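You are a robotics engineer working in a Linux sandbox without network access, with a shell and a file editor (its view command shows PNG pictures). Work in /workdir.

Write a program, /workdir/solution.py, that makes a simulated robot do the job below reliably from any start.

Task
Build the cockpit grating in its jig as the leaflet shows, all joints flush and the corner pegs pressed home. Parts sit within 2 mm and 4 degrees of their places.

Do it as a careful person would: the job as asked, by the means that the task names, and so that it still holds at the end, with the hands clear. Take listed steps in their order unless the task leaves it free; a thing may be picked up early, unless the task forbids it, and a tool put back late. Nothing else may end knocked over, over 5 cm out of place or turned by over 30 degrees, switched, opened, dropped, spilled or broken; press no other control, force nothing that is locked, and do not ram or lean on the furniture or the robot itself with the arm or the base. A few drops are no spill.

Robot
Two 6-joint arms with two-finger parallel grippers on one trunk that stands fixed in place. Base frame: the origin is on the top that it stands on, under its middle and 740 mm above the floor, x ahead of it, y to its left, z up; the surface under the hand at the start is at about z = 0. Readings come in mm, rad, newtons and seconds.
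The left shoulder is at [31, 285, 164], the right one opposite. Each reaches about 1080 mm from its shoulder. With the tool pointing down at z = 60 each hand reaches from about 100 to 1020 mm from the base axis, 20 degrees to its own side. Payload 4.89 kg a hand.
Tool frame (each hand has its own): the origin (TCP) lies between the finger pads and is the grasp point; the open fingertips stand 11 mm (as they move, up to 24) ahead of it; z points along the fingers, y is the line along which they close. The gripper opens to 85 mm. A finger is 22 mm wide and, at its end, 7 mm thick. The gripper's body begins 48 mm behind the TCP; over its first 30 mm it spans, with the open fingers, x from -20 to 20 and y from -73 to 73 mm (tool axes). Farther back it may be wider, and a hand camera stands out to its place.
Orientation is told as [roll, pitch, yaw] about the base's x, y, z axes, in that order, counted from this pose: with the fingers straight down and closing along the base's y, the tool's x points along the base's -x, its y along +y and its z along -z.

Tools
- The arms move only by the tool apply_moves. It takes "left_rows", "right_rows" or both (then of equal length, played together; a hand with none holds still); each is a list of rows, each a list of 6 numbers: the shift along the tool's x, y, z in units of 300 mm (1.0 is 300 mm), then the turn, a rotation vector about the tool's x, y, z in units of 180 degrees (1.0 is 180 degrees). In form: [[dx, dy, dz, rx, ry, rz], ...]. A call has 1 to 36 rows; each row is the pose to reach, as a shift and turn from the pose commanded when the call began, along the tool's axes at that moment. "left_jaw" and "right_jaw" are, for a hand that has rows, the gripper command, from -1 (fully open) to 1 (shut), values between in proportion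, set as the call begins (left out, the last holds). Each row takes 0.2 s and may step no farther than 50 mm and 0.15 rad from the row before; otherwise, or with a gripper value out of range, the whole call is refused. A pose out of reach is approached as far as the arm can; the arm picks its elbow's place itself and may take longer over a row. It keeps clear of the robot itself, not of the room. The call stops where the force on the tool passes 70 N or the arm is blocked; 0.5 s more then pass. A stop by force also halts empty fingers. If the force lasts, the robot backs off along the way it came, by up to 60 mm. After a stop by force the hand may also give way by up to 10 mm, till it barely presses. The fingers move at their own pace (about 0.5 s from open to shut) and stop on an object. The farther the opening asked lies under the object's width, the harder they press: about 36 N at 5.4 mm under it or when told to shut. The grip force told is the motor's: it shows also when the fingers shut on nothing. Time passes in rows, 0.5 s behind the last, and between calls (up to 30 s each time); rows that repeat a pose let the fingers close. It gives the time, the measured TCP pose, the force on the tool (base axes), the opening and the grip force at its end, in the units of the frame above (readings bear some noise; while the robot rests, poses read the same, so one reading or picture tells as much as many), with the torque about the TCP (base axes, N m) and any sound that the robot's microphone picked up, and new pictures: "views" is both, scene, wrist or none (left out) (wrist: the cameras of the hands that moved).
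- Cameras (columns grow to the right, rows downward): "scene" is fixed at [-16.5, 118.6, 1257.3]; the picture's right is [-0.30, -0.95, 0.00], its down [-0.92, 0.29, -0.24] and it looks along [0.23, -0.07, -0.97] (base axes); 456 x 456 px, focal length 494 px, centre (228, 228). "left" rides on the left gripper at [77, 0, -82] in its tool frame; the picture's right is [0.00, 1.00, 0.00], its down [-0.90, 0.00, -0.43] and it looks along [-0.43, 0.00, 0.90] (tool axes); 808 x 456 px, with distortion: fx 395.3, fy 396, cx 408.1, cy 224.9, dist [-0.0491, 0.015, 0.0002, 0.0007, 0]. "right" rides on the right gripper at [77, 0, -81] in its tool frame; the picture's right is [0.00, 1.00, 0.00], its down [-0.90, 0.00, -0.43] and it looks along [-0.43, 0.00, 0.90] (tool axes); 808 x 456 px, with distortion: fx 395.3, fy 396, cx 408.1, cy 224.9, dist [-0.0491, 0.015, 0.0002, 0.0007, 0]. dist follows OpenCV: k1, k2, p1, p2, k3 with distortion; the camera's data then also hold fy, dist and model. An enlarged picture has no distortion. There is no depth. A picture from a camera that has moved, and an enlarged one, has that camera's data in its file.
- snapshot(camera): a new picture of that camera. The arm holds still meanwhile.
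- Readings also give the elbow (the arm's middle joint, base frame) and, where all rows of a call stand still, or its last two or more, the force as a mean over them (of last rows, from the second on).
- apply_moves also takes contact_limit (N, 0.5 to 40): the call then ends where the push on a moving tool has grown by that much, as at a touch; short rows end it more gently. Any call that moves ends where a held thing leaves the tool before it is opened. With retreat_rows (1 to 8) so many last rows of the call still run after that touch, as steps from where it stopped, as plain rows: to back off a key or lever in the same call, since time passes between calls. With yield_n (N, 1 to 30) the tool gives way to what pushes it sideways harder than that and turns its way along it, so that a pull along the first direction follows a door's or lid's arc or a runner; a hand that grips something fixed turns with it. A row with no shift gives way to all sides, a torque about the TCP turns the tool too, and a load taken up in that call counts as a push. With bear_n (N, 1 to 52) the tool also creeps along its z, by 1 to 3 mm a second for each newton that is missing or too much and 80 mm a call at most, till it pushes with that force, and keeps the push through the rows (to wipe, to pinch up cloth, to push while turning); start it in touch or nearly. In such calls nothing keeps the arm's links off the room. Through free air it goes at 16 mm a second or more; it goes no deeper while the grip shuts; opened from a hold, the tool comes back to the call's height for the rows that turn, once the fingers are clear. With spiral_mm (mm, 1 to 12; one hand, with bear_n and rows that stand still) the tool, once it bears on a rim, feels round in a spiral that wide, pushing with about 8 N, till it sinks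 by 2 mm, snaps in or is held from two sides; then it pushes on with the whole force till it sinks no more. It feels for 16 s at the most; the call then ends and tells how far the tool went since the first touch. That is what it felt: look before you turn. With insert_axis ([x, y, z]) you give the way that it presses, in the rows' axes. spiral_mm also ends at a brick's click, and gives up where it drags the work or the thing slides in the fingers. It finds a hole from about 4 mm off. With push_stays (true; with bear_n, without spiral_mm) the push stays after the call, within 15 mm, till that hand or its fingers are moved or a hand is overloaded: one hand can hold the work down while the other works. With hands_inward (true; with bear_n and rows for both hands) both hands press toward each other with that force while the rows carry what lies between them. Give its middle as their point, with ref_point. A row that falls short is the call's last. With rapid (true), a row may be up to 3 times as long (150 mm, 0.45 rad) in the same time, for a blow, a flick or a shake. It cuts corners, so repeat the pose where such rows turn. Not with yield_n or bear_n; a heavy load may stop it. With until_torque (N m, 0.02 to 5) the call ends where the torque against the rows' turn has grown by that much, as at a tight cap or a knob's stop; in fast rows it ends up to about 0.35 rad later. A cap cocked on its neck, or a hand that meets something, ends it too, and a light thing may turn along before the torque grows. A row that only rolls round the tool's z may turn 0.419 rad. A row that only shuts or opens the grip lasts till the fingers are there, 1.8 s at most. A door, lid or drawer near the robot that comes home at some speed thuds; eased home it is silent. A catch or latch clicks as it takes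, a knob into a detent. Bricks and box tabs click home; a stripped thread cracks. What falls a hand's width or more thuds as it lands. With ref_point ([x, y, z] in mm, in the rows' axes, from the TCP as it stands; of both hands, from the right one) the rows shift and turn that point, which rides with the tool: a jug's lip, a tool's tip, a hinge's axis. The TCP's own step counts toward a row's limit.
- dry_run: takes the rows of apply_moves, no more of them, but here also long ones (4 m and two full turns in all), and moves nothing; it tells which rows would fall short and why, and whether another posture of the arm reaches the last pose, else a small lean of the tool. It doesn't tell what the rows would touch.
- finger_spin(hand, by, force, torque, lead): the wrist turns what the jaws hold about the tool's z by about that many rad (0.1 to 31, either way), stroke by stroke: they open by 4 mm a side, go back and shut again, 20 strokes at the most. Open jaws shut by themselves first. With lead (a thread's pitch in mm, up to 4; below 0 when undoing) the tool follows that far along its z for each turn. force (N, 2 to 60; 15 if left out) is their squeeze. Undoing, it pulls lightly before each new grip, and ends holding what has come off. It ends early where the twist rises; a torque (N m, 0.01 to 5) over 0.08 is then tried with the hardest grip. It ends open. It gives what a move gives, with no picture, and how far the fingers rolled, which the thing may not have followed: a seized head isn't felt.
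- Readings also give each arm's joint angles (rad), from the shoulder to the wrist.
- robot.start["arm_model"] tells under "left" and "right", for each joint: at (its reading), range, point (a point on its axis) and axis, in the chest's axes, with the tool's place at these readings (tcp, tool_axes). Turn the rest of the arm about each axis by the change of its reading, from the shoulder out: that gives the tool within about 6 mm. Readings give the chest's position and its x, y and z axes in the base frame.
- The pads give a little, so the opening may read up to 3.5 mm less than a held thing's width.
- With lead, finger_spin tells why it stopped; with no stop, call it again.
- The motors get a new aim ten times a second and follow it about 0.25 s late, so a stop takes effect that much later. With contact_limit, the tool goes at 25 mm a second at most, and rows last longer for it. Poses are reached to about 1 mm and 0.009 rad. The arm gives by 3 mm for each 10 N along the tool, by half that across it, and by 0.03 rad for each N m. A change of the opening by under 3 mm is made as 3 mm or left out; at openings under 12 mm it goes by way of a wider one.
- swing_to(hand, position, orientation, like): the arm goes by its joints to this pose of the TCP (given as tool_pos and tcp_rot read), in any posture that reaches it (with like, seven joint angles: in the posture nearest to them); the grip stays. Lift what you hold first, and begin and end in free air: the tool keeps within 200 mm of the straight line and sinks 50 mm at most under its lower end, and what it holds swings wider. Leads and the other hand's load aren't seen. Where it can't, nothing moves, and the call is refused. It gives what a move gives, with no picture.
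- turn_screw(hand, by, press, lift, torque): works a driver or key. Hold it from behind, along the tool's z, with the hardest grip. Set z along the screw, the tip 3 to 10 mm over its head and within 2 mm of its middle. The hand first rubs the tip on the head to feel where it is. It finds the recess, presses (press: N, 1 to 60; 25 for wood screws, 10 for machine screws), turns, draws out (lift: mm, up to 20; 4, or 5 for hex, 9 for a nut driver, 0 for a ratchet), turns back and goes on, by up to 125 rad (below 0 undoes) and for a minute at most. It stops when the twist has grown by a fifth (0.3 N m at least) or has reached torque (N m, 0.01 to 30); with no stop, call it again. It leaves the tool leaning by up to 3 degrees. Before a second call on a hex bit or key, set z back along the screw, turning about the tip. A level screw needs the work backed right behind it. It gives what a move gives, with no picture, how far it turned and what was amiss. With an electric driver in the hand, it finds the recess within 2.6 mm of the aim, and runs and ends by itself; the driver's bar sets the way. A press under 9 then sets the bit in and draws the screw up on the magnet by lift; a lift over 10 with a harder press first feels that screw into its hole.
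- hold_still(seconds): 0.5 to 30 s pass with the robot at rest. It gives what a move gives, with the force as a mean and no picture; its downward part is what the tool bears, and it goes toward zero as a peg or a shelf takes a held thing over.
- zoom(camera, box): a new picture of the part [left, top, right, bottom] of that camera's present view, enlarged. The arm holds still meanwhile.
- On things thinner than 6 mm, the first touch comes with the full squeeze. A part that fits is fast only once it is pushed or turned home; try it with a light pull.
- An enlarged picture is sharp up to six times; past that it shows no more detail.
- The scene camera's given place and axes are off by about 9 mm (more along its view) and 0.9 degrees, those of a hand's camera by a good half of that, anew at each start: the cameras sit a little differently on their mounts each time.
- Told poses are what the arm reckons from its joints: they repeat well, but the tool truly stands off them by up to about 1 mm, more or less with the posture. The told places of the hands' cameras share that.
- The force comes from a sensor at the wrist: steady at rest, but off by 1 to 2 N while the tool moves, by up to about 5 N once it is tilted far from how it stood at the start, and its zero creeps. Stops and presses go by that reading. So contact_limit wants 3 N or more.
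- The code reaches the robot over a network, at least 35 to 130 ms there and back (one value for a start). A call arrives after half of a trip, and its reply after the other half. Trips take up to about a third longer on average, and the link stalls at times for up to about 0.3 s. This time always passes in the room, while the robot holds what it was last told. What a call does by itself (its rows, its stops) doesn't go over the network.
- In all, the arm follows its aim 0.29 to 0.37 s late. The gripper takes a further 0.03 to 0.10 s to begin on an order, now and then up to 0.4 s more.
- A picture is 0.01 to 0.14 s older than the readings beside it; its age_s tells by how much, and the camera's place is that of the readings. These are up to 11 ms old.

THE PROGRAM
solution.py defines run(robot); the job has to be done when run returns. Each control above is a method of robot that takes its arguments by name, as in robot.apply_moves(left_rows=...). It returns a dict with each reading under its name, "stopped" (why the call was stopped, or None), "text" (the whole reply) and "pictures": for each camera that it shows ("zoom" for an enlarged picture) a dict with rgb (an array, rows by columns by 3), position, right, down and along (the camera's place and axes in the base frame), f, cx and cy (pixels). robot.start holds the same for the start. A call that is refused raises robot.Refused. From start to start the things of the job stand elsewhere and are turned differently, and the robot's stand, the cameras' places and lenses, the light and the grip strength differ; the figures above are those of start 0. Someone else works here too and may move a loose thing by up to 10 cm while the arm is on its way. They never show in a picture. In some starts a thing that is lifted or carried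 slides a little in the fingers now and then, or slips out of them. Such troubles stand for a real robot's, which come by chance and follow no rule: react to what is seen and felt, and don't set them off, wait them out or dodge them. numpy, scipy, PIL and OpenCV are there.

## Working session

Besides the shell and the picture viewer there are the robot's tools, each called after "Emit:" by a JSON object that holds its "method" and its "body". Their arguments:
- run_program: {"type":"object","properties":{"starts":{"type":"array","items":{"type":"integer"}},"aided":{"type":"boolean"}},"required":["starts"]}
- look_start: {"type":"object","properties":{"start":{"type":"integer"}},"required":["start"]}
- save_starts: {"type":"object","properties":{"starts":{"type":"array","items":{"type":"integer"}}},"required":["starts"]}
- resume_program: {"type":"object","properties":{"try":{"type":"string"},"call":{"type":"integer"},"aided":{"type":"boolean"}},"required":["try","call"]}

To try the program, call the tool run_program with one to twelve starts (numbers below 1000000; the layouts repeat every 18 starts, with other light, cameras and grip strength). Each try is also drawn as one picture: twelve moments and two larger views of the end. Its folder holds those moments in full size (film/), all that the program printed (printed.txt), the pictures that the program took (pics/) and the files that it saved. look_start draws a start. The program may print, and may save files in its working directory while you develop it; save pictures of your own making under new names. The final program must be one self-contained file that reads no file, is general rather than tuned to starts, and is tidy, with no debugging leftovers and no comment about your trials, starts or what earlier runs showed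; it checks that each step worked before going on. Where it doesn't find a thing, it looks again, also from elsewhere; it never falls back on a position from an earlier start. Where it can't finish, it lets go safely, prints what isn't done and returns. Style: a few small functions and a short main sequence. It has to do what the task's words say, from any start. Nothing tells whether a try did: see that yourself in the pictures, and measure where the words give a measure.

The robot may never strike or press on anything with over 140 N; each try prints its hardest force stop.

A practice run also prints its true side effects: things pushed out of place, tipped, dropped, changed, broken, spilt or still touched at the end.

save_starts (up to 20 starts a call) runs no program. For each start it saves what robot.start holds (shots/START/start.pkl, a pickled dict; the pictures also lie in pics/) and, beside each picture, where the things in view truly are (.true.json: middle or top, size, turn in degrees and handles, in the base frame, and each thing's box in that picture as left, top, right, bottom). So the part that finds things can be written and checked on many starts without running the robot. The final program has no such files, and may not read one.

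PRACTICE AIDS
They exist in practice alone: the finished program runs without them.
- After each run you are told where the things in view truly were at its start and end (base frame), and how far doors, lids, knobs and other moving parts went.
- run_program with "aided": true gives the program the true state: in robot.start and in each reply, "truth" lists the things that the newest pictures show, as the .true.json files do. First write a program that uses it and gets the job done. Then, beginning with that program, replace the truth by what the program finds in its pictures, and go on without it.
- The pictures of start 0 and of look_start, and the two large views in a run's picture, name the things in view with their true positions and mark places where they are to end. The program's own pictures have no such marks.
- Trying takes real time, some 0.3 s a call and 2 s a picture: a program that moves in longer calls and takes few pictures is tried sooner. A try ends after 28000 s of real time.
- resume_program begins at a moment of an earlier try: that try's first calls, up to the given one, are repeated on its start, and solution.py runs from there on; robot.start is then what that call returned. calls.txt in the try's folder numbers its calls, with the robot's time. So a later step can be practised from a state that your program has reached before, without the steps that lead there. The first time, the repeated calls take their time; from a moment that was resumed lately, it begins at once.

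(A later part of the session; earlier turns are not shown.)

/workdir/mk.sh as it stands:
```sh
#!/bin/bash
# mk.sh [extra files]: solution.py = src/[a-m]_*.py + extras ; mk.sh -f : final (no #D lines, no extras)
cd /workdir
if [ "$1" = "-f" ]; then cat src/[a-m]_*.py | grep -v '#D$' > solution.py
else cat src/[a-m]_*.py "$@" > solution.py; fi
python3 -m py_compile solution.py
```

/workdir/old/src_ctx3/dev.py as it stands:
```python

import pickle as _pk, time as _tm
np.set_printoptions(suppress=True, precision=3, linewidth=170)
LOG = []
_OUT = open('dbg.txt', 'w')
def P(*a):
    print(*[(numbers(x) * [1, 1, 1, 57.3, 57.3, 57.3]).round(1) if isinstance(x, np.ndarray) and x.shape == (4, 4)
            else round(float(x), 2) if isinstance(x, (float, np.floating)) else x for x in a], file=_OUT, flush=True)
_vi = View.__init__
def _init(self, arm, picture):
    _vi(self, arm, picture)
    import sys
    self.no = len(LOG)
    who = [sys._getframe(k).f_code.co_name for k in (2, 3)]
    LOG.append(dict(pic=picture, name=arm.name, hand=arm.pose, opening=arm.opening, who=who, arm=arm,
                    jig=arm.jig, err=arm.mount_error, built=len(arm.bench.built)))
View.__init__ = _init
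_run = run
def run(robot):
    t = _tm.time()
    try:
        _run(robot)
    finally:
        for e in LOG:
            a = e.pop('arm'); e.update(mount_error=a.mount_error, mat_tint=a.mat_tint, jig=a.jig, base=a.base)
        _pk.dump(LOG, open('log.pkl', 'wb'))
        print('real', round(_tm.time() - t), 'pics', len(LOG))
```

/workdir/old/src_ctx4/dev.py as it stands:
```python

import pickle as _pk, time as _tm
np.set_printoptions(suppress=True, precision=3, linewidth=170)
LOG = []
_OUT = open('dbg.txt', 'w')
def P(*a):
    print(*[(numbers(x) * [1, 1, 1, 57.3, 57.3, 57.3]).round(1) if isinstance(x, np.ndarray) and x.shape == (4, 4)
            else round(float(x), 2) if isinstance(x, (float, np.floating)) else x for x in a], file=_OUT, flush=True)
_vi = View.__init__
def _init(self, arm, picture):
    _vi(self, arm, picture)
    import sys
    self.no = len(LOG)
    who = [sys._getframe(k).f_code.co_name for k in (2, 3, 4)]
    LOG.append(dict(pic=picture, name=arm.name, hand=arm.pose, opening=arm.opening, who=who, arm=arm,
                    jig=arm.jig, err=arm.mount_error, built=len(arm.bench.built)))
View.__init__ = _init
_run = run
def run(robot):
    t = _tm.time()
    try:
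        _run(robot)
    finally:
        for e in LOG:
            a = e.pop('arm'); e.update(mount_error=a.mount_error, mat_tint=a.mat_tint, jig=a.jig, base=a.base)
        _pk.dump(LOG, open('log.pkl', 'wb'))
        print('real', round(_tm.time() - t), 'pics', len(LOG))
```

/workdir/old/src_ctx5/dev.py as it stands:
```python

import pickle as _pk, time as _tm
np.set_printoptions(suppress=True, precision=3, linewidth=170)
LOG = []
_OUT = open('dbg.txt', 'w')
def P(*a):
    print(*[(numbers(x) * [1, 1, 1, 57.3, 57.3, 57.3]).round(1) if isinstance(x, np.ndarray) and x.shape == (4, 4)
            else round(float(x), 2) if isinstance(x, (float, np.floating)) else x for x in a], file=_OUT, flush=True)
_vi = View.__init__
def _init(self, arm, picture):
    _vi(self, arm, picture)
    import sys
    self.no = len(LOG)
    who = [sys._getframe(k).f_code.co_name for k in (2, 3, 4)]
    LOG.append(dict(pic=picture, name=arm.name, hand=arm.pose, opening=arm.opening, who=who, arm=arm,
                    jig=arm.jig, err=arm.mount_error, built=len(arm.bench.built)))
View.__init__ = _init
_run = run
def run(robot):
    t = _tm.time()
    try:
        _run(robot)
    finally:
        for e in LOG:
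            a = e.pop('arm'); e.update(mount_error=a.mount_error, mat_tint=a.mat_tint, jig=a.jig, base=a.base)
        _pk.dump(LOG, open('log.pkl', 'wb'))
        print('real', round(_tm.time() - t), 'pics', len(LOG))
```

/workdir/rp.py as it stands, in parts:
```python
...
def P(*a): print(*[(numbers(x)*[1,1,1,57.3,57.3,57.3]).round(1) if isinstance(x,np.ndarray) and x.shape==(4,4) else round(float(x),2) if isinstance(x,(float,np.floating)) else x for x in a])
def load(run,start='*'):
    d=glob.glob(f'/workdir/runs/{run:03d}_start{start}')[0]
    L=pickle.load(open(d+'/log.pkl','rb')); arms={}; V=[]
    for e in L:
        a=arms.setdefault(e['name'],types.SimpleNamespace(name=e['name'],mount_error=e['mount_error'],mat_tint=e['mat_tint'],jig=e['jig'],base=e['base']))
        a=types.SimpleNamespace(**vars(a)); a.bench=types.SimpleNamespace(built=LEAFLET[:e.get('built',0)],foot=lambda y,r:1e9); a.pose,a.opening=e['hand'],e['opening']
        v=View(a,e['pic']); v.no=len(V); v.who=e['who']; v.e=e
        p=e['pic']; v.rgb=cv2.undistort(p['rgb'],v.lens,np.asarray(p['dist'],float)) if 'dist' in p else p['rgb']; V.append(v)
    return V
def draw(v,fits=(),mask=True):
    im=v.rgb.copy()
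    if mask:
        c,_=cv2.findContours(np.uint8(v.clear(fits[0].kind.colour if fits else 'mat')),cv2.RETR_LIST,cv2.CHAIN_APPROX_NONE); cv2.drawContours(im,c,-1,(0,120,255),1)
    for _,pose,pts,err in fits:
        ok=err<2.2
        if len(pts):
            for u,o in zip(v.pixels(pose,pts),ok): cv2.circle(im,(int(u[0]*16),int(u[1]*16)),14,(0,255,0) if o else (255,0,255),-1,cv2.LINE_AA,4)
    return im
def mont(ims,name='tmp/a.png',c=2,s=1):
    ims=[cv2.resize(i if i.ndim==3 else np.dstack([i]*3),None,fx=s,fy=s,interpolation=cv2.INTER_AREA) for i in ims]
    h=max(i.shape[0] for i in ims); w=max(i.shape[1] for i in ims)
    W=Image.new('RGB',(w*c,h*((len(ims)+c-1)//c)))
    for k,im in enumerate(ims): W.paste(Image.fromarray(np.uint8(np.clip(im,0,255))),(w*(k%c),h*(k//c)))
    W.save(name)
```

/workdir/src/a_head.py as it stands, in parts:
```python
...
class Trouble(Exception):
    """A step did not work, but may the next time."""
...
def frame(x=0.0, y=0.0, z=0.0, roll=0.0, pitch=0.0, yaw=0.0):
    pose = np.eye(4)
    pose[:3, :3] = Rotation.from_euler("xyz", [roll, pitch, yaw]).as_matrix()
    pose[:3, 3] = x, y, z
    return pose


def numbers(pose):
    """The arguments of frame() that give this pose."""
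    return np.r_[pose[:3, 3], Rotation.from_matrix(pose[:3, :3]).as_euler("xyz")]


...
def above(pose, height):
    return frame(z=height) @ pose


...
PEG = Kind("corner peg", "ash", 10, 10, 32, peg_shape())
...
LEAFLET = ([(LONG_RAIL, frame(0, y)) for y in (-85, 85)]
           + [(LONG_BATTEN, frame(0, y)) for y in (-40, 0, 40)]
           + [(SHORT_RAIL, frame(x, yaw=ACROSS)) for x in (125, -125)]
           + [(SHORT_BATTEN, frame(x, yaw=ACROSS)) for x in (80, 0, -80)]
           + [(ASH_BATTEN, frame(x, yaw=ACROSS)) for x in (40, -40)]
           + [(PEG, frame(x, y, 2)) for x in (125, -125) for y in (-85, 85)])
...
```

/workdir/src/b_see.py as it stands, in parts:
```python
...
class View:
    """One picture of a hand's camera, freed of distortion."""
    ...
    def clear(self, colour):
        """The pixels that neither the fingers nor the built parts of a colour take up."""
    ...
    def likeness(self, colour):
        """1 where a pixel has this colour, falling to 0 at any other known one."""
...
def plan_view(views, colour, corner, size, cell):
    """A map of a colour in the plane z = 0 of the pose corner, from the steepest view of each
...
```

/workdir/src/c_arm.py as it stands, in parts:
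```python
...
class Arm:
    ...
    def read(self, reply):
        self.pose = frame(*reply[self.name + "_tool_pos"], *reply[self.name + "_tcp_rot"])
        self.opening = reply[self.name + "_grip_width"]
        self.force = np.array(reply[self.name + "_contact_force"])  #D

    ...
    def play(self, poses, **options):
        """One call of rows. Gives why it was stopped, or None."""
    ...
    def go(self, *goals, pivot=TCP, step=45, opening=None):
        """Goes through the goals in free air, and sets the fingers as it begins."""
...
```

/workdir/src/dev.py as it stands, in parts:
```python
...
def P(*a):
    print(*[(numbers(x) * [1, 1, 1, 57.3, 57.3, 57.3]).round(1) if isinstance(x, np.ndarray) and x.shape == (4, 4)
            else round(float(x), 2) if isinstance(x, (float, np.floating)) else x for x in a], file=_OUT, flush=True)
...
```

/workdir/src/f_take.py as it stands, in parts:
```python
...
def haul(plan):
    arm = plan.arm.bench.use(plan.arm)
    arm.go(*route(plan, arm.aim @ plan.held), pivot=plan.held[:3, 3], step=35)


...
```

```bash
cd /workdir && cat > tmp/x.py <<'E'

insert0, COUNT, RNG = insert, [0], np.random.default_rng()
def insert(plan):
    if plan.kind is not PEG: return insert0(plan)
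    COUNT[0] += 1
    if COUNT[0] % 3 == 0: return insert0(plan)
    arm = plan.arm
    x, y = RNG.uniform(-1, 1, 2) * [125, 90]
    goal = arm.jig @ frame(x, y, 2)
    haul(plan._replace(slot=frame(*goal[:3, 3], yaw=numbers(plan.slot)[5])))
    P("DROP", round(x), round(y), goal[:2, 3].round())
    if RNG.random() < 0.5:
        arm.go(above(arm.aim, 25))
    arm.play([arm.aim @ frame(*RNG.uniform(-12, 12, 2)), arm.aim], **{arm.name + "_jaw": 0.3})
    arm.opening = 0
    raise Trouble("test drop")
E
./mk.sh tmp/x.py src/dev.py
```

```text
(no output)
```

Emit:
{"method": "run_program", "body": {"starts": [303,304,305,310,318,319]}}

```text
start 303: the program ran to its end; ended at 7813 s after 4224 calls; force stops 0; side effects: none; picture: runs/053_start303/film.png
truly, at the start (base frame, mm): long frame rail middle [376.0, 203.0, 10.0], turned -4.0 degrees; long frame rail middle [325.0, 272.0, 10.0], turned -4.0 degrees; long batten middle [333.0, 334.0, 10.0], turned -180.0 degrees; long batten middle [370.0, 371.0, 10.0], turned 0.0 degrees; long batten middle [355.0, 512.0, 10.0], turned 132.0 degrees; short frame rail middle [192.0, 18.0, 10.0], turned -69.0 degrees; short frame rail middle [255.0, -178.0, 10.0], turned 0.0 degrees; short batten middle [264.0, -225.0, 10.0], turned 4.0 degrees; ash batten middle [336.0, -294.0, 10.0], turned 11.0 degrees; short batten middle [330.0, -350.0, 10.0], turned 0.0 degrees; ash batten middle [293.0, -415.0, 10.0], turned 2.0 degrees; short batten middle [384.0, -554.0, 10.0], turned -10.0 degrees; corner peg middle [555.0, -13.0, 5.0], turned 45.0 degrees; corner peg middle [557.0, -223.0, 5.0], turned -39.0 degrees; corner peg middle [528.0, -137.0, 5.0], turned -61.0 degrees; corner peg middle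 [548.0, -323.0, 5.0], turned -132.0 degrees
truly, at the end (base frame, mm): 
long batten: the left arm was held up: stopped in row 6 (left hand): the held thing left the tool; the commanded pose is now the measured one
long batten: the fingers did not close on it
corner peg: test drop
corner peg: test drop
corner peg: the left arm was held up: stopped in row 10 (left hand): the held thing left the tool; the commanded pose is now the measured one
corner peg: test drop
corner peg: test drop
corner peg: the fingers did not close on it
corner peg: test drop
corner peg: test drop
corner peg: it does not go into its place
corner peg: the fingers did not close on it
corner peg: test drop
corner peg: test drop
corner peg: the right arm was held up: stopped in row 17 (right hand): the held thing left the tool; the commanded pose is now the measured one
corner peg: test drop
corner peg: the left arm was held up: stopped in row 24 (left hand): the held thing left the tool; the commanded pose is now the measured one
corner peg: neither arm reaches it
corner peg: it is no longer where it was seen
corner peg: neither arm reaches it
corner peg: neither arm reaches it
corner peg: the fingers did not close on it
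corner peg: the fingers did not close on it
corner peg: neither arm reaches it
corner peg: neither arm reaches it
corner peg: neither arm reaches it
corner peg: the fingers did not close on it
corner peg: neither arm reaches it
corner peg: the fingers find no room beside it
corner peg: it is no longer where it was seen
Stopped, as no further corner peg is to be seen. Not built in: corner peg.
real 3022 pics 829

start 304: the program ran to its end; ended at 5635 s after 3408 calls; force stops 0; side effects: none; picture: runs/053_start304/film.png
truly, at the start (base frame, mm): long frame rail middle [340.0, 192.0, 10.0], turned 7.0 degrees; long frame rail middle [297.0, 272.0, 10.0], turned -3.0 degrees; long batten middle [445.0, 357.0, 10.0], turned 9.0 degrees; long batten middle [387.0, 467.0, 10.0], turned 4.0 degrees; long batten middle [387.0, 419.0, 10.0], turned 0.0 degrees; short frame rail middle [331.0, -192.0, 10.0], turned -10.0 degrees; short batten middle [352.0, -283.0, 10.0], turned 5.0 degrees; ash batten middle [133.0, -191.0, 10.0], turned -74.0 degrees; short batten middle [474.0, -502.0, 10.0], turned 46.0 degrees; ash batten middle [425.0, -391.0, 10.0], turned 178.0 degrees; short batten middle [272.0, -463.0, 10.0], turned 79.0 degrees; corner peg middle [425.0, -344.0, 5.0], turned -40.0 degrees; corner peg middle [314.0, -325.0, 5.0], turned -90.0 degrees; corner peg middle [556.0, -163.0, 5.0], turned 68.0 degrees; corner peg middle [537.0, -213.0, 5.0], turned -27.0 degrees; leaflet middle [717.0, -34.0, 133.0], turned -90.0 degrees
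truly, at the end (base frame, mm): long frame rail middle [480.0, 0.0, 25.0], turned 90.0 degrees; long frame rail middle [310.0, 0.0, 25.0], turned -90.0 degrees; long batten middle [435.0, 0.0, 25.0], turned 90.0 degrees; long batten middle [395.0, 0.0, 25.0], turned 90.0 degrees; long batten middle [355.0, 0.0, 25.0], turned 90.0 degrees; short frame rail middle [396.0, -125.0, 25.0], turned 0.0 degrees; short frame rail middle [395.0, 125.0, 25.0], turned 0.0 degrees; short batten middle [395.0, 80.0, 25.0], turned 0.0 degrees; ash batten middle [395.0, 40.0, 25.0], turned 0.0 degrees; short batten middle [395.0, -80.0, 25.0], turned 0.0 degrees; ash batten middle [395.0, -40.0, 25.0], turned -180.0 degrees; short batten middle [395.0, 0.0, 25.0], turned 0.0 degrees; corner peg middle [480.0, 125.0, 33.0], turned -104.0 degrees; corner peg middle [485.0, 40.0, 51.0], turned -102.0 degrees; corner peg middle [310.0, 125.0, 33.0], turned -85.0 degrees; corner peg middle [481.0, -125.0, 33.0], turned 12.0 degrees
corner peg: test drop
corner peg: the fingers did not close on it
corner peg: test drop
corner peg: the fingers did not close on it
corner peg: the fingers did not close on it
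corner peg: the fingers did not close on it
corner peg: the fingers did not close on it
corner peg: the fingers did not close on it
corner peg: the fingers did not close on it
corner peg: the fingers did not close on it
corner peg: test drop
corner peg: the fingers did not close on it
corner peg: the fingers did not close on it
corner peg: the fingers did not close on it
corner peg: the fingers did not close on it
corner peg: the fingers did not close on it
corner peg: the fingers did not close on it
corner peg: the fingers did not close on it
corner peg: the fingers did not close on it
corner peg: the fingers did not close on it
corner peg: test drop
corner peg: the fingers did not close on it
corner peg: the fingers did not close on it
corner peg: test drop
corner peg: the fingers did not close on it
corner peg: the fingers did not close on it
corner peg: the fingers did not close on it
corner peg: test drop
corner peg: the fingers did not close on it
corner peg: the fingers did not close on it
corner peg: test drop
corner peg: the fingers did not close on it
corner peg: the fingers did not close on it
corner peg: the fingers did not close on it
corner peg: the fingers did not close on it
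corner peg: the fingers did not close on it
corner peg: the fingers did not close on it
corner peg: the fingers did not close on it
corner peg: neither arm reaches it
corner peg: the fingers did not close on it
Stopped, as no further corner peg is to be seen. Not built in: corner peg.
real 2193 pics 692

start 305: the program ran to its end; ended at 4634 s after 2770 calls; force stops 0; side effects: none; picture: runs/053_start305/film.png
truly, at the start (base frame, mm): long frame rail middle [228.0, 39.0, 10.0], turned 3.0 degrees; long frame rail middle [375.0, 111.0, 10.0], turned 1.0 degrees; long batten middle [320.0, 184.0, 10.0], turned -5.0 degrees; long batten middle [391.0, 346.0, 10.0], turned 20.0 degrees; long batten middle [290.0, 251.0, 10.0], turned -1.0 degrees; short frame rail middle [161.0, -215.0, 10.0], turned -62.0 degrees; short frame rail middle [336.0, -339.0, 10.0], turned 8.0 degrees; short batten middle [343.0, -401.0, 10.0], turned -6.0 degrees; ash batten middle [309.0, -453.0, 10.0], turned 3.0 degrees; short batten middle [318.0, -504.0, 10.0], turned 3.0 degrees; ash batten middle [231.0, -569.0, 10.0], turned -13.0 degrees; short batten middle [307.0, -691.0, 10.0], turned -136.0 degrees; corner peg middle [262.0, -208.0, 5.0], turned 154.0 degrees; corner peg middle [542.0, -365.0, 5.0], turned 99.0 degrees; corner peg middle [557.0, -510.0, 5.0], turned -123.0 degrees; corner peg middle [659.0, -376.0, 5.0], turned 154.0 degrees
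truly, at the end (base frame, mm): long frame rail middle [480.0, -150.0, 25.0], turned 90.0 degrees; long frame rail middle [310.0, -150.0, 25.0], turned 90.0 degrees; long batten middle [435.0, -150.0, 25.0], turned -90.0 degrees; long batten middle [395.0, -150.0, 25.0], turned 90.0 degrees; long batten middle [355.0, -150.0, 25.0], turned -90.0 degrees; short frame rail middle [396.0, -275.0, 25.0], turned 0.0 degrees; short frame rail middle [396.0, -25.0, 25.0], turned 0.0 degrees; short batten middle [395.0, -70.0, 25.0], turned 0.0 degrees; ash batten middle [395.0, -190.0, 25.0], turned 180.0 degrees; short batten middle [395.0, -150.0, 25.0], turned 0.0 degrees; ash batten middle [395.0, -110.0, 25.0], turned 180.0 degrees; short batten middle [395.0, -230.0, 25.0], turned 180.0 degrees; corner peg middle [481.0, -25.0, 33.0], turned 11.0 degrees; corner peg middle [408.0, 60.0, 16.0], turned 94.0 degrees; corner peg middle [310.0, -25.0, 33.0], turned -82.0 degrees; corner peg middle [481.0, -275.0, 33.0], turned 82.0 degrees
long batten: it is no longer where it was seen
corner peg: test drop
corner peg: the fingers did not close on it
corner peg: the fingers did not close on it
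corner peg: the fingers did not close on it
corner peg: the fingers did not close on it
corner peg: the fingers did not close on it
corner peg: the fingers did not close on it
corner peg: the fingers did not close on it
corner peg: the fingers did not close on it
corner peg: the fingers did not close on it
corner peg: test drop
corner peg: the fingers did not close on it
corner peg: test drop
corner peg: the fingers did not close on it
corner peg: test drop
corner peg: the fingers did not close on it
corner peg: the fingers did not close on it
corner peg: the fingers did not close on it
corner peg: the fingers did not close on it
corner peg: the fingers did not close on it
corner peg: the fingers did not close on it
corner peg: the fingers did not close on it
corner peg: test drop
corner peg: test drop
corner peg: the fingers did not close on it
corner peg: the fingers did not close on it
corner peg: the fingers did not close on it
corner peg: the fingers did not close on it
corner peg: the fingers did not close on it
Stopped, as no further corner peg is to be seen. Not built in: corner peg.
real 1867 pics 554

start 310: the program ran to its end; ended at 5096 s after 2998 calls; force stops 0; side effects: none; picture: runs/053_start310/film.png
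truly, at the start (base frame, mm): long frame rail middle [381.0, 59.0, 10.0], turned 9.0 degrees; long frame rail middle [427.0, 222.0, 10.0], turned 4.0 degrees; long batten middle [332.0, 143.0, 10.0], turned -5.0 degrees; long batten middle [374.0, 347.0, 10.0], turned 6.0 degrees; long batten middle [400.0, 279.0, 10.0], turned 3.0 degrees; short frame rail middle [190.0, -69.0, 10.0], turned -142.0 degrees; short frame rail middle [130.0, -258.0, 10.0], turned -170.0 degrees; short batten middle [287.0, -352.0, 10.0], turned -22.0 degrees; ash batten middle [317.0, -465.0, 10.0], turned 12.0 degrees; short batten middle [561.0, -327.0, 10.0], turned 95.0 degrees; ash batten middle [253.0, -549.0, 10.0], turned -4.0 degrees; short batten middle [207.0, -671.0, 10.0], turned 11.0 degrees; corner peg middle [455.0, -328.0, 5.0], turned 135.0 degrees; corner peg middle [454.0, -440.0, 5.0], turned 12.0 degrees; corner peg middle [437.0, -372.0, 5.0], turned -93.0 degrees; corner peg middle [330.0, -610.0, 5.0], turned 67.0 degrees
truly, at the end (base frame, mm): long frame rail middle [480.0, -150.0, 25.0], turned 90.0 degrees; long frame rail middle [310.0, -150.0, 25.0], turned 90.0 degrees; long batten middle [435.0, -150.0, 25.0], turned -90.0 degrees; long batten middle [355.0, -150.0, 25.0], turned 90.0 degrees; long batten middle [395.0, -150.0, 25.0], turned 90.0 degrees; short frame rail middle [395.0, -25.0, 25.0], turned 180.0 degrees; short frame rail middle [396.0, -275.0, 25.0], turned 180.0 degrees; short batten middle [395.0, -70.0, 25.0], turned 0.0 degrees; ash batten middle [395.0, -190.0, 25.0], turned 180.0 degrees; short batten middle [395.0, -150.0, 25.0], turned 180.0 degrees; ash batten middle [395.0, -110.0, 25.0], turned 180.0 degrees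; short batten middle [395.0, -230.0, 25.0], turned 0.0 degrees; corner peg middle [480.0, -25.0, 33.0], turned 170.0 degrees; corner peg middle [310.0, -25.0, 33.0], turned 120.0 degrees; corner peg middle [481.0, -275.0, 33.0], turned 121.0 degrees; corner peg middle [311.0, -275.0, 33.0], turned -9.0 degrees
short frame rail: it is no longer where it was seen
corner peg: test drop
corner peg: the fingers did not close on it
corner peg: the fingers did not close on it
corner peg: the fingers did not close on it
corner peg: the fingers did not close on it
corner peg: the fingers did not close on it
corner peg: the fingers did not close on it
corner peg: test drop
corner peg: test drop
corner peg: the fingers did not close on it
corner peg: the fingers did not close on it
corner peg: the fingers did not close on it
corner peg: the fingers did not close on it
corner peg: the fingers did not close on it
corner peg: the fingers did not close on it
corner peg: the fingers did not close on it
corner peg: the fingers did not close on it
corner peg: test drop
corner peg: the fingers did not close on it
corner peg: test drop
corner peg: the fingers did not close on it
corner peg: test drop
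corner peg: the fingers did not close on it
corner peg: the fingers did not close on it
corner peg: the fingers did not close on it
corner peg: the fingers did not close on it
corner peg: the fingers did not close on it
corner peg: the fingers did not close on it
corner peg: the fingers did not close on it
corner peg: test drop
corner peg: the fingers did not close on it
corner peg: test drop
corner peg: the fingers did not close on it
corner peg: the fingers did not close on it
The grating is built.
real 1979 pics 603

start 318: the program ran to its end; ended at 3501 s after 2068 calls; force stops 0; side effects: none; picture: runs/053_start318/film.png
truly, at the start (base frame, mm): long frame rail middle [336.0, 233.0, 10.0], turned -3.0 degrees; long frame rail middle [337.0, 296.0, 10.0], turned 0.0 degrees; long batten middle [360.0, 353.0, 10.0], turned 0.0 degrees; long batten middle [423.0, 416.0, 10.0], turned -180.0 degrees; long batten middle [398.0, 574.0, 10.0], turned 53.0 degrees; short frame rail middle [288.0, -123.0, 10.0], turned -2.0 degrees; short batten middle [254.0, -183.0, 10.0], turned -6.0 degrees; ash batten middle [228.0, -269.0, 10.0], turned 26.0 degrees; short batten middle [502.0, -299.0, 10.0], turned 83.0 degrees; ash batten middle [291.0, -388.0, 10.0], turned -3.0 degrees; short batten middle [367.0, -516.0, 10.0], turned 172.0 degrees; corner peg middle [485.0, -66.0, 5.0], turned -50.0 degrees; corner peg middle [480.0, 112.0, 5.0], turned 138.0 degrees; corner peg middle [468.0, -11.0, 5.0], turned -169.0 degrees; leaflet middle [636.0, 158.0, 133.0], turned -86.0 degrees; wooden mallet middle [680.0, -500.0, 30.0], turned -80.0 degrees
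truly, at the end (base frame, mm): long frame rail middle [430.0, 50.0, 25.0], turned -90.0 degrees; long frame rail middle [260.0, 50.0, 25.0], turned 90.0 degrees; long batten middle [305.0, 50.0, 25.0], turned -90.0 degrees; long batten middle [345.0, 50.0, 25.0], turned 90.0 degrees; long batten middle [385.0, 50.0, 25.0], turned 90.0 degrees; short frame rail middle [345.0, 175.0, 25.0], turned 180.0 degrees; short frame rail middle [346.0, -75.0, 25.0], turned 0.0 degrees; short batten middle [345.0, 130.0, 25.0], turned 0.0 degrees; ash batten middle [345.0, 10.0, 25.0], turned 0.0 degrees; short batten middle [345.0, -30.0, 25.0], turned 180.0 degrees; ash batten middle [345.0, 90.0, 25.0], turned 0.0 degrees; short batten middle [345.0, 50.0, 25.0], turned -180.0 degrees; corner peg middle [431.0, -75.0, 33.0], turned -80.0 degrees; corner peg middle [261.0, 176.0, 33.0], turned 11.0 degrees; corner peg middle [350.0, 315.0, 16.0], turned -99.0 degrees; corner peg middle [430.0, 175.0, 33.0], turned 32.0 degrees
long batten: the left arm was held up: out of reach
corner peg: test drop
corner peg: the fingers did not close on it
corner peg: test drop
corner peg: the fingers did not close on it
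corner peg: test drop
corner peg: the fingers find no room beside it
corner peg: test drop
corner peg: test drop
corner peg: test drop
corner peg: neither arm reaches it
Stopped, as no further corner peg is to be seen. Not built in: corner peg.
real 1445 pics 343

start 319: the program ran to its end; ended at 2806 s after 1587 calls; force stops 0; side effects: none; picture: runs/053_start319/film.png
truly, at the start (base frame, mm): long frame rail middle [381.0, 257.0, 10.0], turned 6.0 degrees; long frame rail middle [370.0, 318.0, 10.0], turned 0.0 degrees; long batten middle [384.0, 376.0, 10.0], turned 0.0 degrees; long batten middle [394.0, 419.0, 10.0], turned 2.0 degrees; long batten middle [260.0, 486.0, 10.0], turned 178.0 degrees; short frame rail middle [227.0, 10.0, 10.0], turned -80.0 degrees; short frame rail middle [212.0, -130.0, 10.0], turned -178.0 degrees; short batten middle [587.0, -78.0, 10.0], turned -88.0 degrees; ash batten middle [330.0, -253.0, 10.0], turned 0.0 degrees; short batten middle [348.0, -299.0, 10.0], turned 4.0 degrees; ash batten middle [330.0, -347.0, 10.0], turned 0.0 degrees; short batten middle [266.0, -517.0, 10.0], turned -85.0 degrees; corner peg middle [241.0, -179.0, 5.0], turned -79.0 degrees; corner peg middle [411.0, -170.0, 5.0], turned -99.0 degrees; corner peg middle [544.0, -244.0, 5.0], turned 168.0 degrees; corner peg middle [546.0, -405.0, 5.0], turned -82.0 degrees
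truly, at the end (base frame, mm): long frame rail middle [310.0, 50.0, 25.0], turned 90.0 degrees; long frame rail middle [480.0, 50.0, 25.0], turned 90.0 degrees; long batten middle [355.0, 50.0, 25.0], turned -90.0 degrees; long batten middle [395.0, 50.0, 25.0], turned 90.0 degrees; long batten middle [435.0, 50.0, 25.0], turned 90.0 degrees; short frame rail middle [395.0, 175.0, 25.0], turned 0.0 degrees; short frame rail middle [396.0, -75.0, 25.0], turned 180.0 degrees; short batten middle [395.0, 50.0, 25.0], turned 0.0 degrees; ash batten middle [395.0, 90.0, 25.0], turned 0.0 degrees; short batten middle [395.0, -30.0, 25.0], turned 0.0 degrees; ash batten middle [395.0, 10.0, 25.0], turned 0.0 degrees; short batten middle [395.0, 130.0, 25.0], turned 0.0 degrees; corner peg middle [311.0, -75.0, 33.0], turned 35.0 degrees; corner peg middle [480.0, 175.0, 33.0], turned -104.0 degrees; corner peg middle [481.0, -75.0, 33.0], turned -79.0 degrees; corner peg middle [310.0, 175.0, 33.0], turned 102.0 degrees
long batten: it is no longer where it was seen
ash batten: it does not go into its place
corner peg: test drop
corner peg: test drop
corner peg: the right arm was held up: stopped in row 5 (right hand): the held thing left the tool; the commanded pose is now the measured one
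corner peg: test drop
corner peg: test drop
corner peg: test drop
corner peg: test drop
corner peg: test drop
corner peg: test drop
The grating is built.
real 1196 pics 256
```

```bash
cd /workdir; for s in 318 305; do echo == $s; sed -n '/^corner/,$p' runs/053_start$s/dbg.txt | grep -E '^(corner|DROP| stubs| grip|TROUBLE| examine| spare| nothing)' | sed 's/ \[.time.*//' | cut -c1-130 | head -60; done
```

```text
== 318
corner peg [125. -85.]
 examine 91 1 [ 208.4 -443.2   -0.9    0.7    1.2   60.7] 0.86 True
 spare (array([-365]), array([265]))
 grip 32.0 [-0.8  1.6  0.1]
 stubs 102 [458.  -7.] [457. -19.] [460. 110.]
 examine 105 1 [346.8 262.4  -0.3  -0.3   0.7  -0.2] 0.89 True
 grip 10.1 [ 0.5 -0.6  0.2]
 grip 10.1 [2.1 1.  0.9]
DROP 21 61 [284.  73.]
TROUBLE test drop 109
 stubs 109 [458.  -7.] [458. -17.] [291.  67.] [459. 109.] [292.  74.]
 spare (array([-370]), array([265]))
 grip 9.8 [-0.6 -0.4  3.9]
 stubs 121 [458.  -8.] [458. -17.] [460. 110.] [359. -14.]
 spare (array([-365]), array([315]))
 grip 0.0 [-0.6  0.1  0.1]
TROUBLE the fingers did not close on it 133
 stubs 133 [457.  -6.] [457. -20.] [461. 107.]
 examine 136 1 [468.6 -10.2  -0.5   0.3  -2.   95.1] 0.81 True
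 spare (array([-365]), array([320]))
 grip 32.0 [-0.6  0.   0.1]
 stubs 147 [459. 108.]
 examine 150 1 [345.7 322.5   0.3  -0.1   0.2  -0.1] 0.89 True
 grip 10.1 [0.4 0.  0.2]
 grip 10.1 [1.  0.6 0.3]
DROP -5 -56 [400.  47.]
TROUBLE test drop 154
 stubs 154 [440.  38.] [434.  29.] [459. 110.] [429.  25.]
 spare (array([-370]), array([320]))
 grip 0.0 [-0.3 -0.8  0.2]
TROUBLE the fingers did not close on it 166
 stubs 166 [460. 110.] [400.  76.]
 spare (array([-365]), array([315]))
 grip 10.1 [-0.1 -1.8  3.3]
 stubs 178 [459. 108.]
 examine 181 1 [338.9 268.8  -0.    0.4   0.4   0.2] 0.89 True
 grip 10.1 [-0.3  0.  -0.6]
 grip 10.1 [1.2 0.3 0.6]
corner peg [125.  85.]
 nothing at [339. 269.   0.   0.   0.   0.] 186
 nothing at [339. 269.   0.   0.   0.   0.] 187
 examine 188 1 [480.1 112.8   0.2   0.2  -1.5  48.3] 0.89 True
 grip 10.1 [ 0.6 -0.2  0. ]
 grip 10.1 [ 1.7  0.2 -0.4]
DROP -90 -46 [390. -38.]
TROUBLE test drop 192
 stubs 192 [388. -29.] [386. -18.] [385. -10.] [360. 115.]
 spare (array([-365]), array([265]))
TROUBLE the fingers find no room beside it 204
 stubs 204 [392. -41.] [387. -21.] [390. -30.] [285.  27.]
 spare (array([-370]), array([265]))
 grip 10.1 [ 0.  -0.5  0.7]
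 stubs 216
 examine 219 1 [313.6 273.6   0.5   0.9   3.6 -89.6] 0.89 True
 grip 10.1 [ 0.9 -0.3 -0.6]
 grip 10.1 [ 0.9  0.8 -0.2]
DROP 22 -77 [421.  73.]
TROUBLE test drop 223
 stubs 223 [431.  76.] [424.  73.] [359. 115.]
 spare (array([-365]), array([360]))
== 305
corner peg [125. -85.]
 examine 83 1 [ 542.8 -364.6   -0.4   -0.    -0.4   10.5] 0.89 True
 grip 10.1 [-0.2  1.2  1.7]
 grip 10.1 [-0.8  1.4 -0.4]
DROP 27 5 [ 390. -123.]
TROUBLE test drop 87
 stubs 87 [ 282. -201.] [ 278. -212.] [ 390. -121.] [331. -93.]
 spare (array([-570]), array([60]))
 grip 10.1 [ 0.6  0.8 -0.8]
 stubs 99 [ 283. -202.] [ 282. -207.] [ 333. -167.] [332. -82.] [331. -93.] [368. -97.]
 spare (array([-570]), array([110]))
 grip 0.0 [ 0.4  1.  -1.3]
TROUBLE the fingers did not close on it 111
 stubs 111 [ 284. -202.] [ 332. -207.] [368. -97.] [ 332. -178.]
 spare (array([-570]), array([105]))
 grip 0.0 [ 0.2  0.9 -1.5]
TROUBLE the fingers did not close on it 123
 stubs 123 [ 282. -202.] [ 331. -173.] [368. -90.]
 spare (array([-570]), array([110]))
 grip 0.0 [ 0.3  0.6 -1. ]
TROUBLE the fingers did not close on it 135
 stubs 135 [ 283. -202.] [331. -93.] [368. -97.] [368. -91.]
 spare (array([-570]), array([110]))
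 grip 0.0 [ 0.4  0.4 -0.9]
TROUBLE the fingers did not close on it 147
 stubs 147 [ 283. -202.] [368. -88.] [332. -91.] [ 332. -207.]
 spare (array([-570]), array([110]))
 grip 0.0 [ 0.2  0.7 -0.9]
TROUBLE the fingers did not close on it 159
 stubs 159 [ 283. -202.] [ 280. -210.] [ 280. -215.] [368. -91.]
 spare (array([-570]), array([110]))
 grip 0.0 [ 1.   0.5 -1.3]
TROUBLE the fingers did not close on it 171
 stubs 171 [ 283. -201.] [ 280. -214.] [368. -96.] [332. -94.] [368. -90.] [ 370. -129.]
 spare (array([-570]), array([110]))
 grip 0.0 [ 0.9  0.4 -1.3]
TROUBLE the fingers did not close on it 183
 stubs 183 [ 283. -202.] [ 281. -208.] [ 278. -213.] [368. -97.] [ 370. -129.]
 spare (array([-570]), array([110]))
 grip 0.0 [ 0.6  0.3 -1. ]
TROUBLE the fingers did not close on it 195
 stubs 195 [ 282. -202.] [ 280. -211.] [ 287. -200.] [ 331. -174.] [368. -90.]
 spare (array([-575]), array([110]))
 grip 0.0 [ 0.9  0.  -1.5]
TROUBLE the fingers did not close on it 207
 stubs 207 [ 283. -201.] [368. -92.]
 examine 210 1 [ 262.2 -207.3   -0.1    0.9    2.9   63.9] 0.81 True
 spare (array([-570]), array([110]))
 grip 31.9 [ 0.5  0.5 -1.3]
 stubs 221 [367. -97.]
 examine 224 1 [395.7 112.2   0.6  -0.3  -0.3  -0.1] 0.88 True
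 grip 10.1 [0.4 0.1 0.5]
 grip 10.1 [ 0.1  3.2 -0.4]
DROP 83 60 [335. -66.]
TROUBLE test drop 228
 stubs 228 [333. -44.] [ 331. -172.] [368. -89.] [332. -82.]
 spare (array([-570]), array([110]))
 grip 10.1 [ 0.6  0.8 -0.3]
 stubs 240 [368. -90.] [332. -91.]
 spare (array([-570]), array([160]))
```

```bash
cd /workdir && cat > v1.py <<'E'
from rp import *
V=load(53,305)
W=load(53,318)
ims=[]
for v in (V[99],V[101],W[154],W[166]):
    l=v.likeness('ash'); c=v.clear('ash')
    ims+= [v.rgb, np.dstack([l*255*c,l*255,l*255*c])]
mont(ims,c=2,s=0.85)
E
python3 v1.py
```

```text
bash:  9319 Killed                     python3 v1.py
```

View /workdir/tmp/a.png

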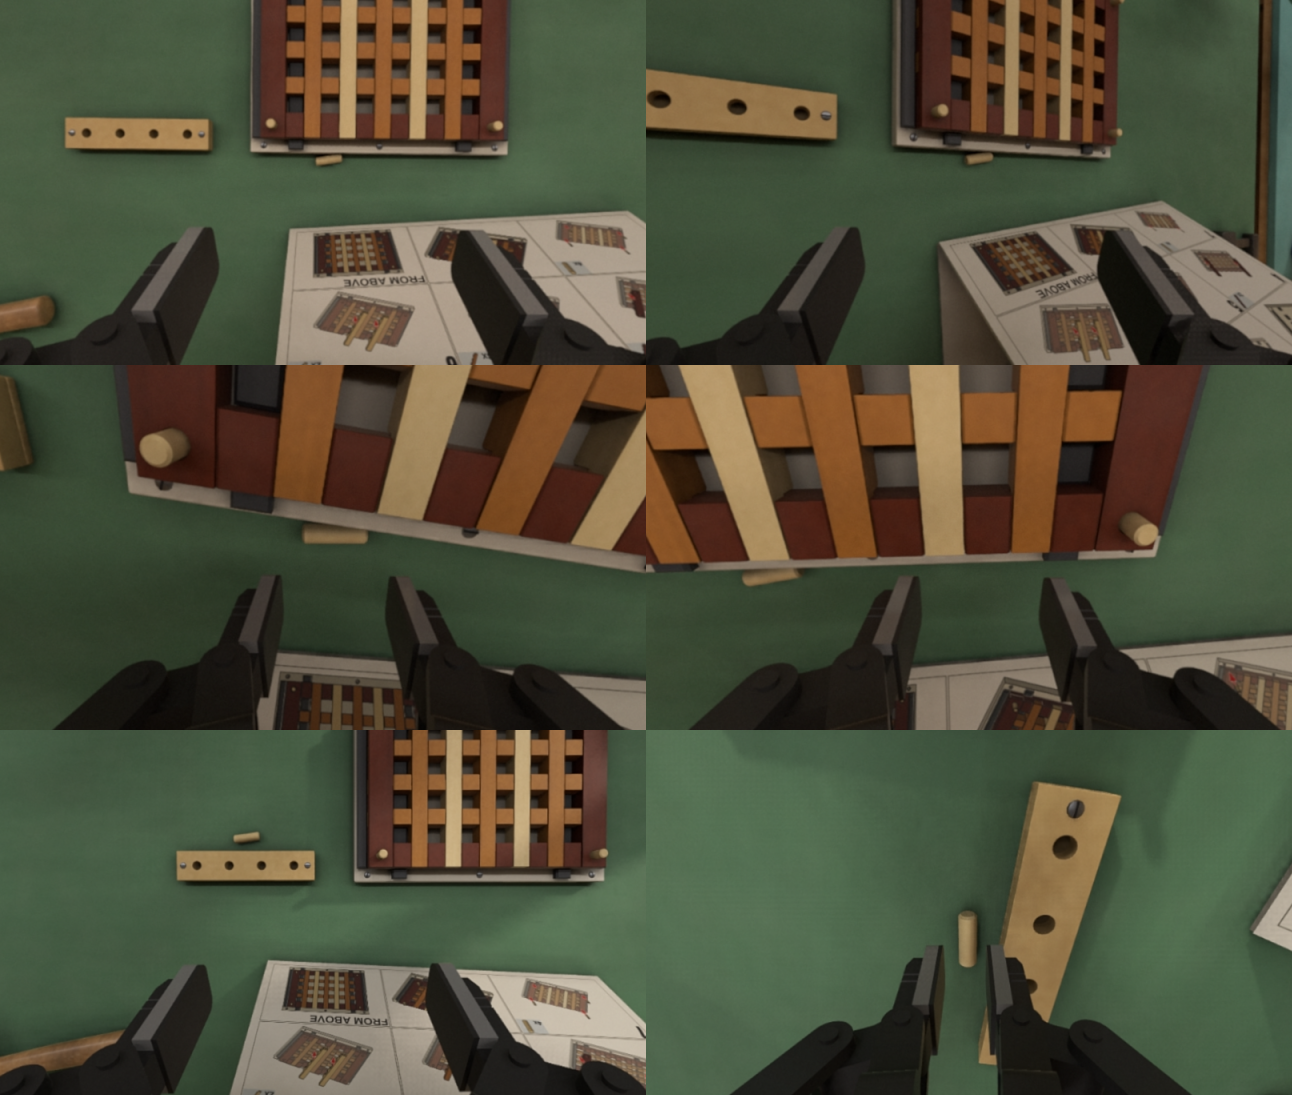

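```bash
cd /workdir && python3 - <<'E'
s=open('rp.py').read()
a=s.index('def load('); b=s.index('def draw(')
s=s[:a]+'''def view_of(e,no=0):
    a=types.SimpleNamespace(name=e['name'],mount_error=e['mount_error'],mat_tint=e['mat_tint'],jig=e['jig'],base=e['base'])
    a.bench=types.SimpleNamespace(built=LEAFLET[:e.get('built',0)],foot=lambda y,r:1e9,tried=[]); a.pose,a.opening=e['hand'],e['opening']
    v=View(a,e['pic']); v.no=no; v.who=e['who']; v.e=e
    p=e['pic']; v.rgb=cv2.undistort(p['rgb'],v.lens,np.asarray(p['dist'],float)) if 'dist' in p else p['rgb']
    return v
class Lazy:
    def __init__(s,L): s.L=L
    def __len__(s): return len(s.L)
    def __getitem__(s,k): return [s[i] for i in range(len(s.L))[k]] if isinstance(k,slice) else view_of(s.L[k],k)
def load(run,start='*'):
    d=glob.glob(f'/workdir/runs/{run:03d}_start{start}')[0]
    return Lazy(pickle.load(open(d+'/log.pkl','rb')))
'''+s[b:]
open('rp.py','w').write(s)
E
ls -la runs/053_*/log.pkl; cat > v1.py <<'E'
import pickle,sys,re
s=sys.argv[1]
L=pickle.load(open(f'runs/053_start{s}/log.pkl','rb'))
T=open(f'runs/053_start{s}/dbg.txt').read()
nos=[int(x) for x in re.findall(r'^ stubs (\d+)',T,re.M)]
pickle.dump({n:L[n:n+3] for n in nos},open(f'tmp/stub{s}.pkl','wb'))
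print(s,len(nos))
E
for s in 303 304 305 310 318 319; do python3 v1.py $s; done
cat > v1.py <<'E'
from rp import *
A=pickle.load(open('tmp/stub305.pkl','rb')); B=pickle.load(open('tmp/stub318.pkl','rb'))
ims=[]
for e in (A[99][0],A[99][2],B[154][1],B[166][1]):
    v=view_of(e)
    l=v.likeness('ash'); c=v.clear('ash')
    ims+= [v.rgb, np.dstack([l*255*c,l*255,l*255*c])]
mont(ims,c=2,s=0.85)
E
python3 v1.py
```

```text
-rw-r--r-- 1 agent agent 916911792 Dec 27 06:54 runs/053_start303/log.pkl
-rw-r--r-- 1 agent agent 765383745 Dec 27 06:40 runs/053_start304/log.pkl
-rw-r--r-- 1 agent agent 612751956 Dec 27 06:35 runs/053_start305/log.pkl
-rw-r--r-- 1 agent agent 666948141 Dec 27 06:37 runs/053_start310/log.pkl
-rw-r--r-- 1 agent agent 379374276 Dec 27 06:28 runs/053_start318/log.pkl
-rw-r--r-- 1 agent agent 283148871 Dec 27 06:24 runs/053_start319/log.pkl
303 39
304 46
305 36
310 44
318 18
319 16
```

View /workdir/tmp/a.png

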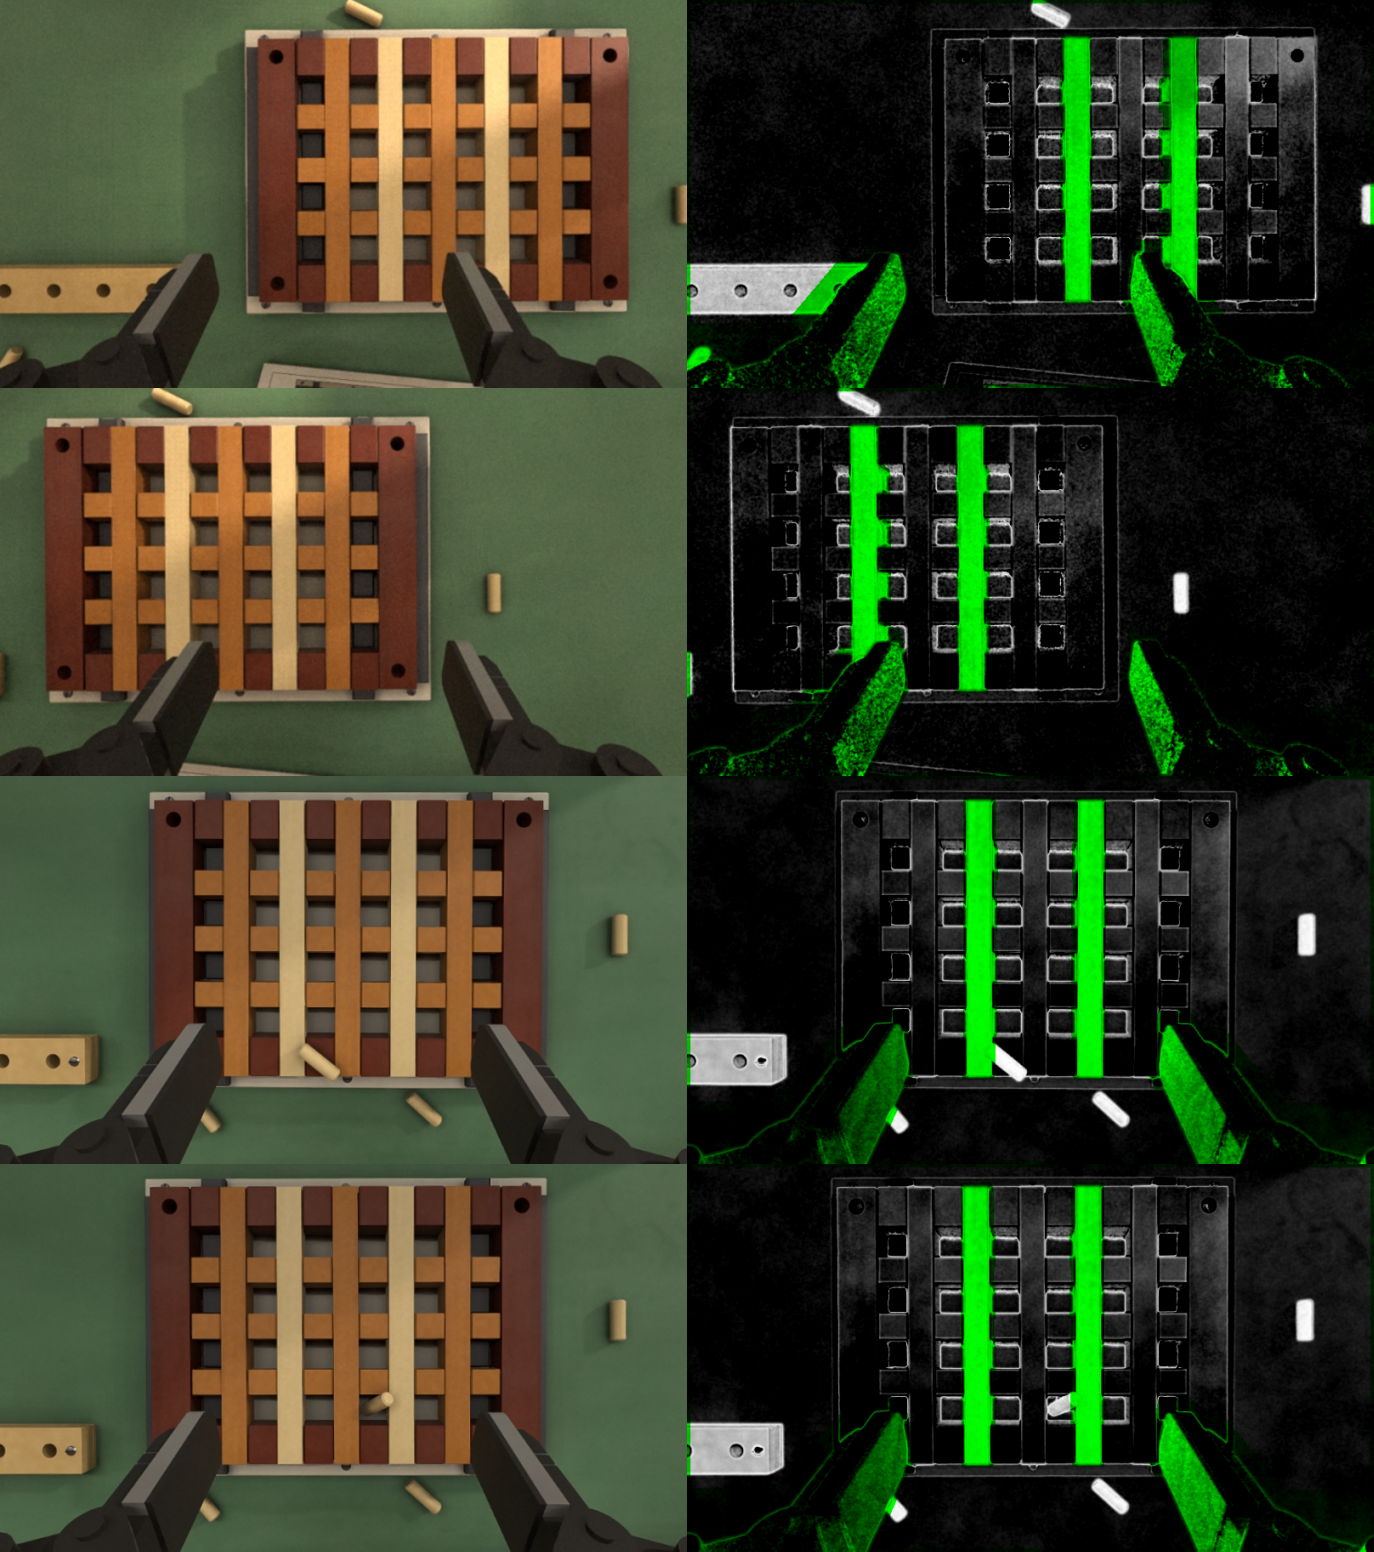

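```bash
cd /workdir && cat > v1.py <<'E'
from rp import *
def patches(views):
    jig=views[0].arm.jig
    corner = jig @ frame(-160,-120,25)
    plan = plan_view(views,'ash',corner,(320,240),1)
    plan=np.nan_to_num(plan)
    disc=cv2.getStructuringElement(cv2.MORPH_ELLIPSE,(5,5))
    op=cv2.morphologyEx(plan,cv2.MORPH_OPEN,disc)
    n,lab,st,cen=cv2.connectedComponentsWithStats(np.uint8(op>0.55))
    out=[]
    for i in range(1,n):
        x,y=cen[i]-[160,120]
        if abs(x)<139 and abs(y)<99: out.append((round(float(op[lab==i].max()),2),int(st[i,4]),round(x),round(y)))
    return out
import re
for s in (303,304,305,310,318,319):
    A=pickle.load(open(f'tmp/stub{s}.pkl','rb'))
    R=[]
    for n,es in A.items():
        R+=[(p,n) for p in patches([view_of(e) for e in es])]
    print(s,len(A),' '.join(f'{p[0]}/{p[1]}@{n}' for p,n in sorted(R,reverse=True)[:30]))
E
python3 v1.py
```

```text
303 39 0.94/168@126 0.94/165@208 0.94/149@261 0.93/106@280 0.93/106@292 0.93/103@88 0.92/243@320 0.92/111@261 0.92/110@273 0.92/108@227 0.92/104@251 0.92/89@280 0.91/112@306 0.9/104@239 0.9/104@339 0.65/32@145
304 46 0.93/361@348 0.93/246@80 0.91/104@396 0.9/114@111 0.9/108@451 0.89/130@221 0.6/50@92 0.6/48@511 0.6/40@451 0.59/42@559 0.58/33@123 0.58/22@233 0.58/22@92 0.58/17@233 0.58/17@92 0.57/22@348 0.57/17@348 0.57/17@329 0.57/17@281 0.57/17@420 0.57/17@329 0.56/30@499 0.56/27@195 0.56/22@111 0.56/22@547 0.56/22@396 0.56/17@207 0.56/17@171 0.56/17@221 0.56/17@245
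305 36 0.93/139@410 0.86/116@228 0.85/330@297 0.84/279@429 0.79/52@87 0.65/26@183 0.63/57@228 0.63/35@321 0.62/72@252 0.62/37@489 0.62/32@228 0.62/22@429 0.61/32@429 0.6/59@240 0.6/30@221 0.6/27@207 0.6/22@276 0.6/17@135 0.59/22@123 0.59/22@123 0.59/17@221 0.59/17@228 0.59/17@321 0.59/17@453 0.59/17@221 0.59/17@123 0.58/58@441 0.58/28@393 0.58/26@147 0.58/24@429
310 44 0.96/198@324 0.95/187@182 0.9/362@558 0.86/140@91 0.81/121@206 0.8/150@374 0.58/22@503 0.57/24@539 0.56/27@336 0.56/17@324 0.56/17@362 0.56/17@336 0.55/17@302 0.55/17@348
318 18 0.98/305@154 0.97/322@204 0.97/105@266 0.96/159@223 0.96/158@247 0.93/316@192 0.9/209@109 0.84/195@166
319 16 0.96/194@161 0.96/183@93 0.93/100@142 0.92/250@204 0.89/124@185 0.89/118@112 0.88/121@235
```

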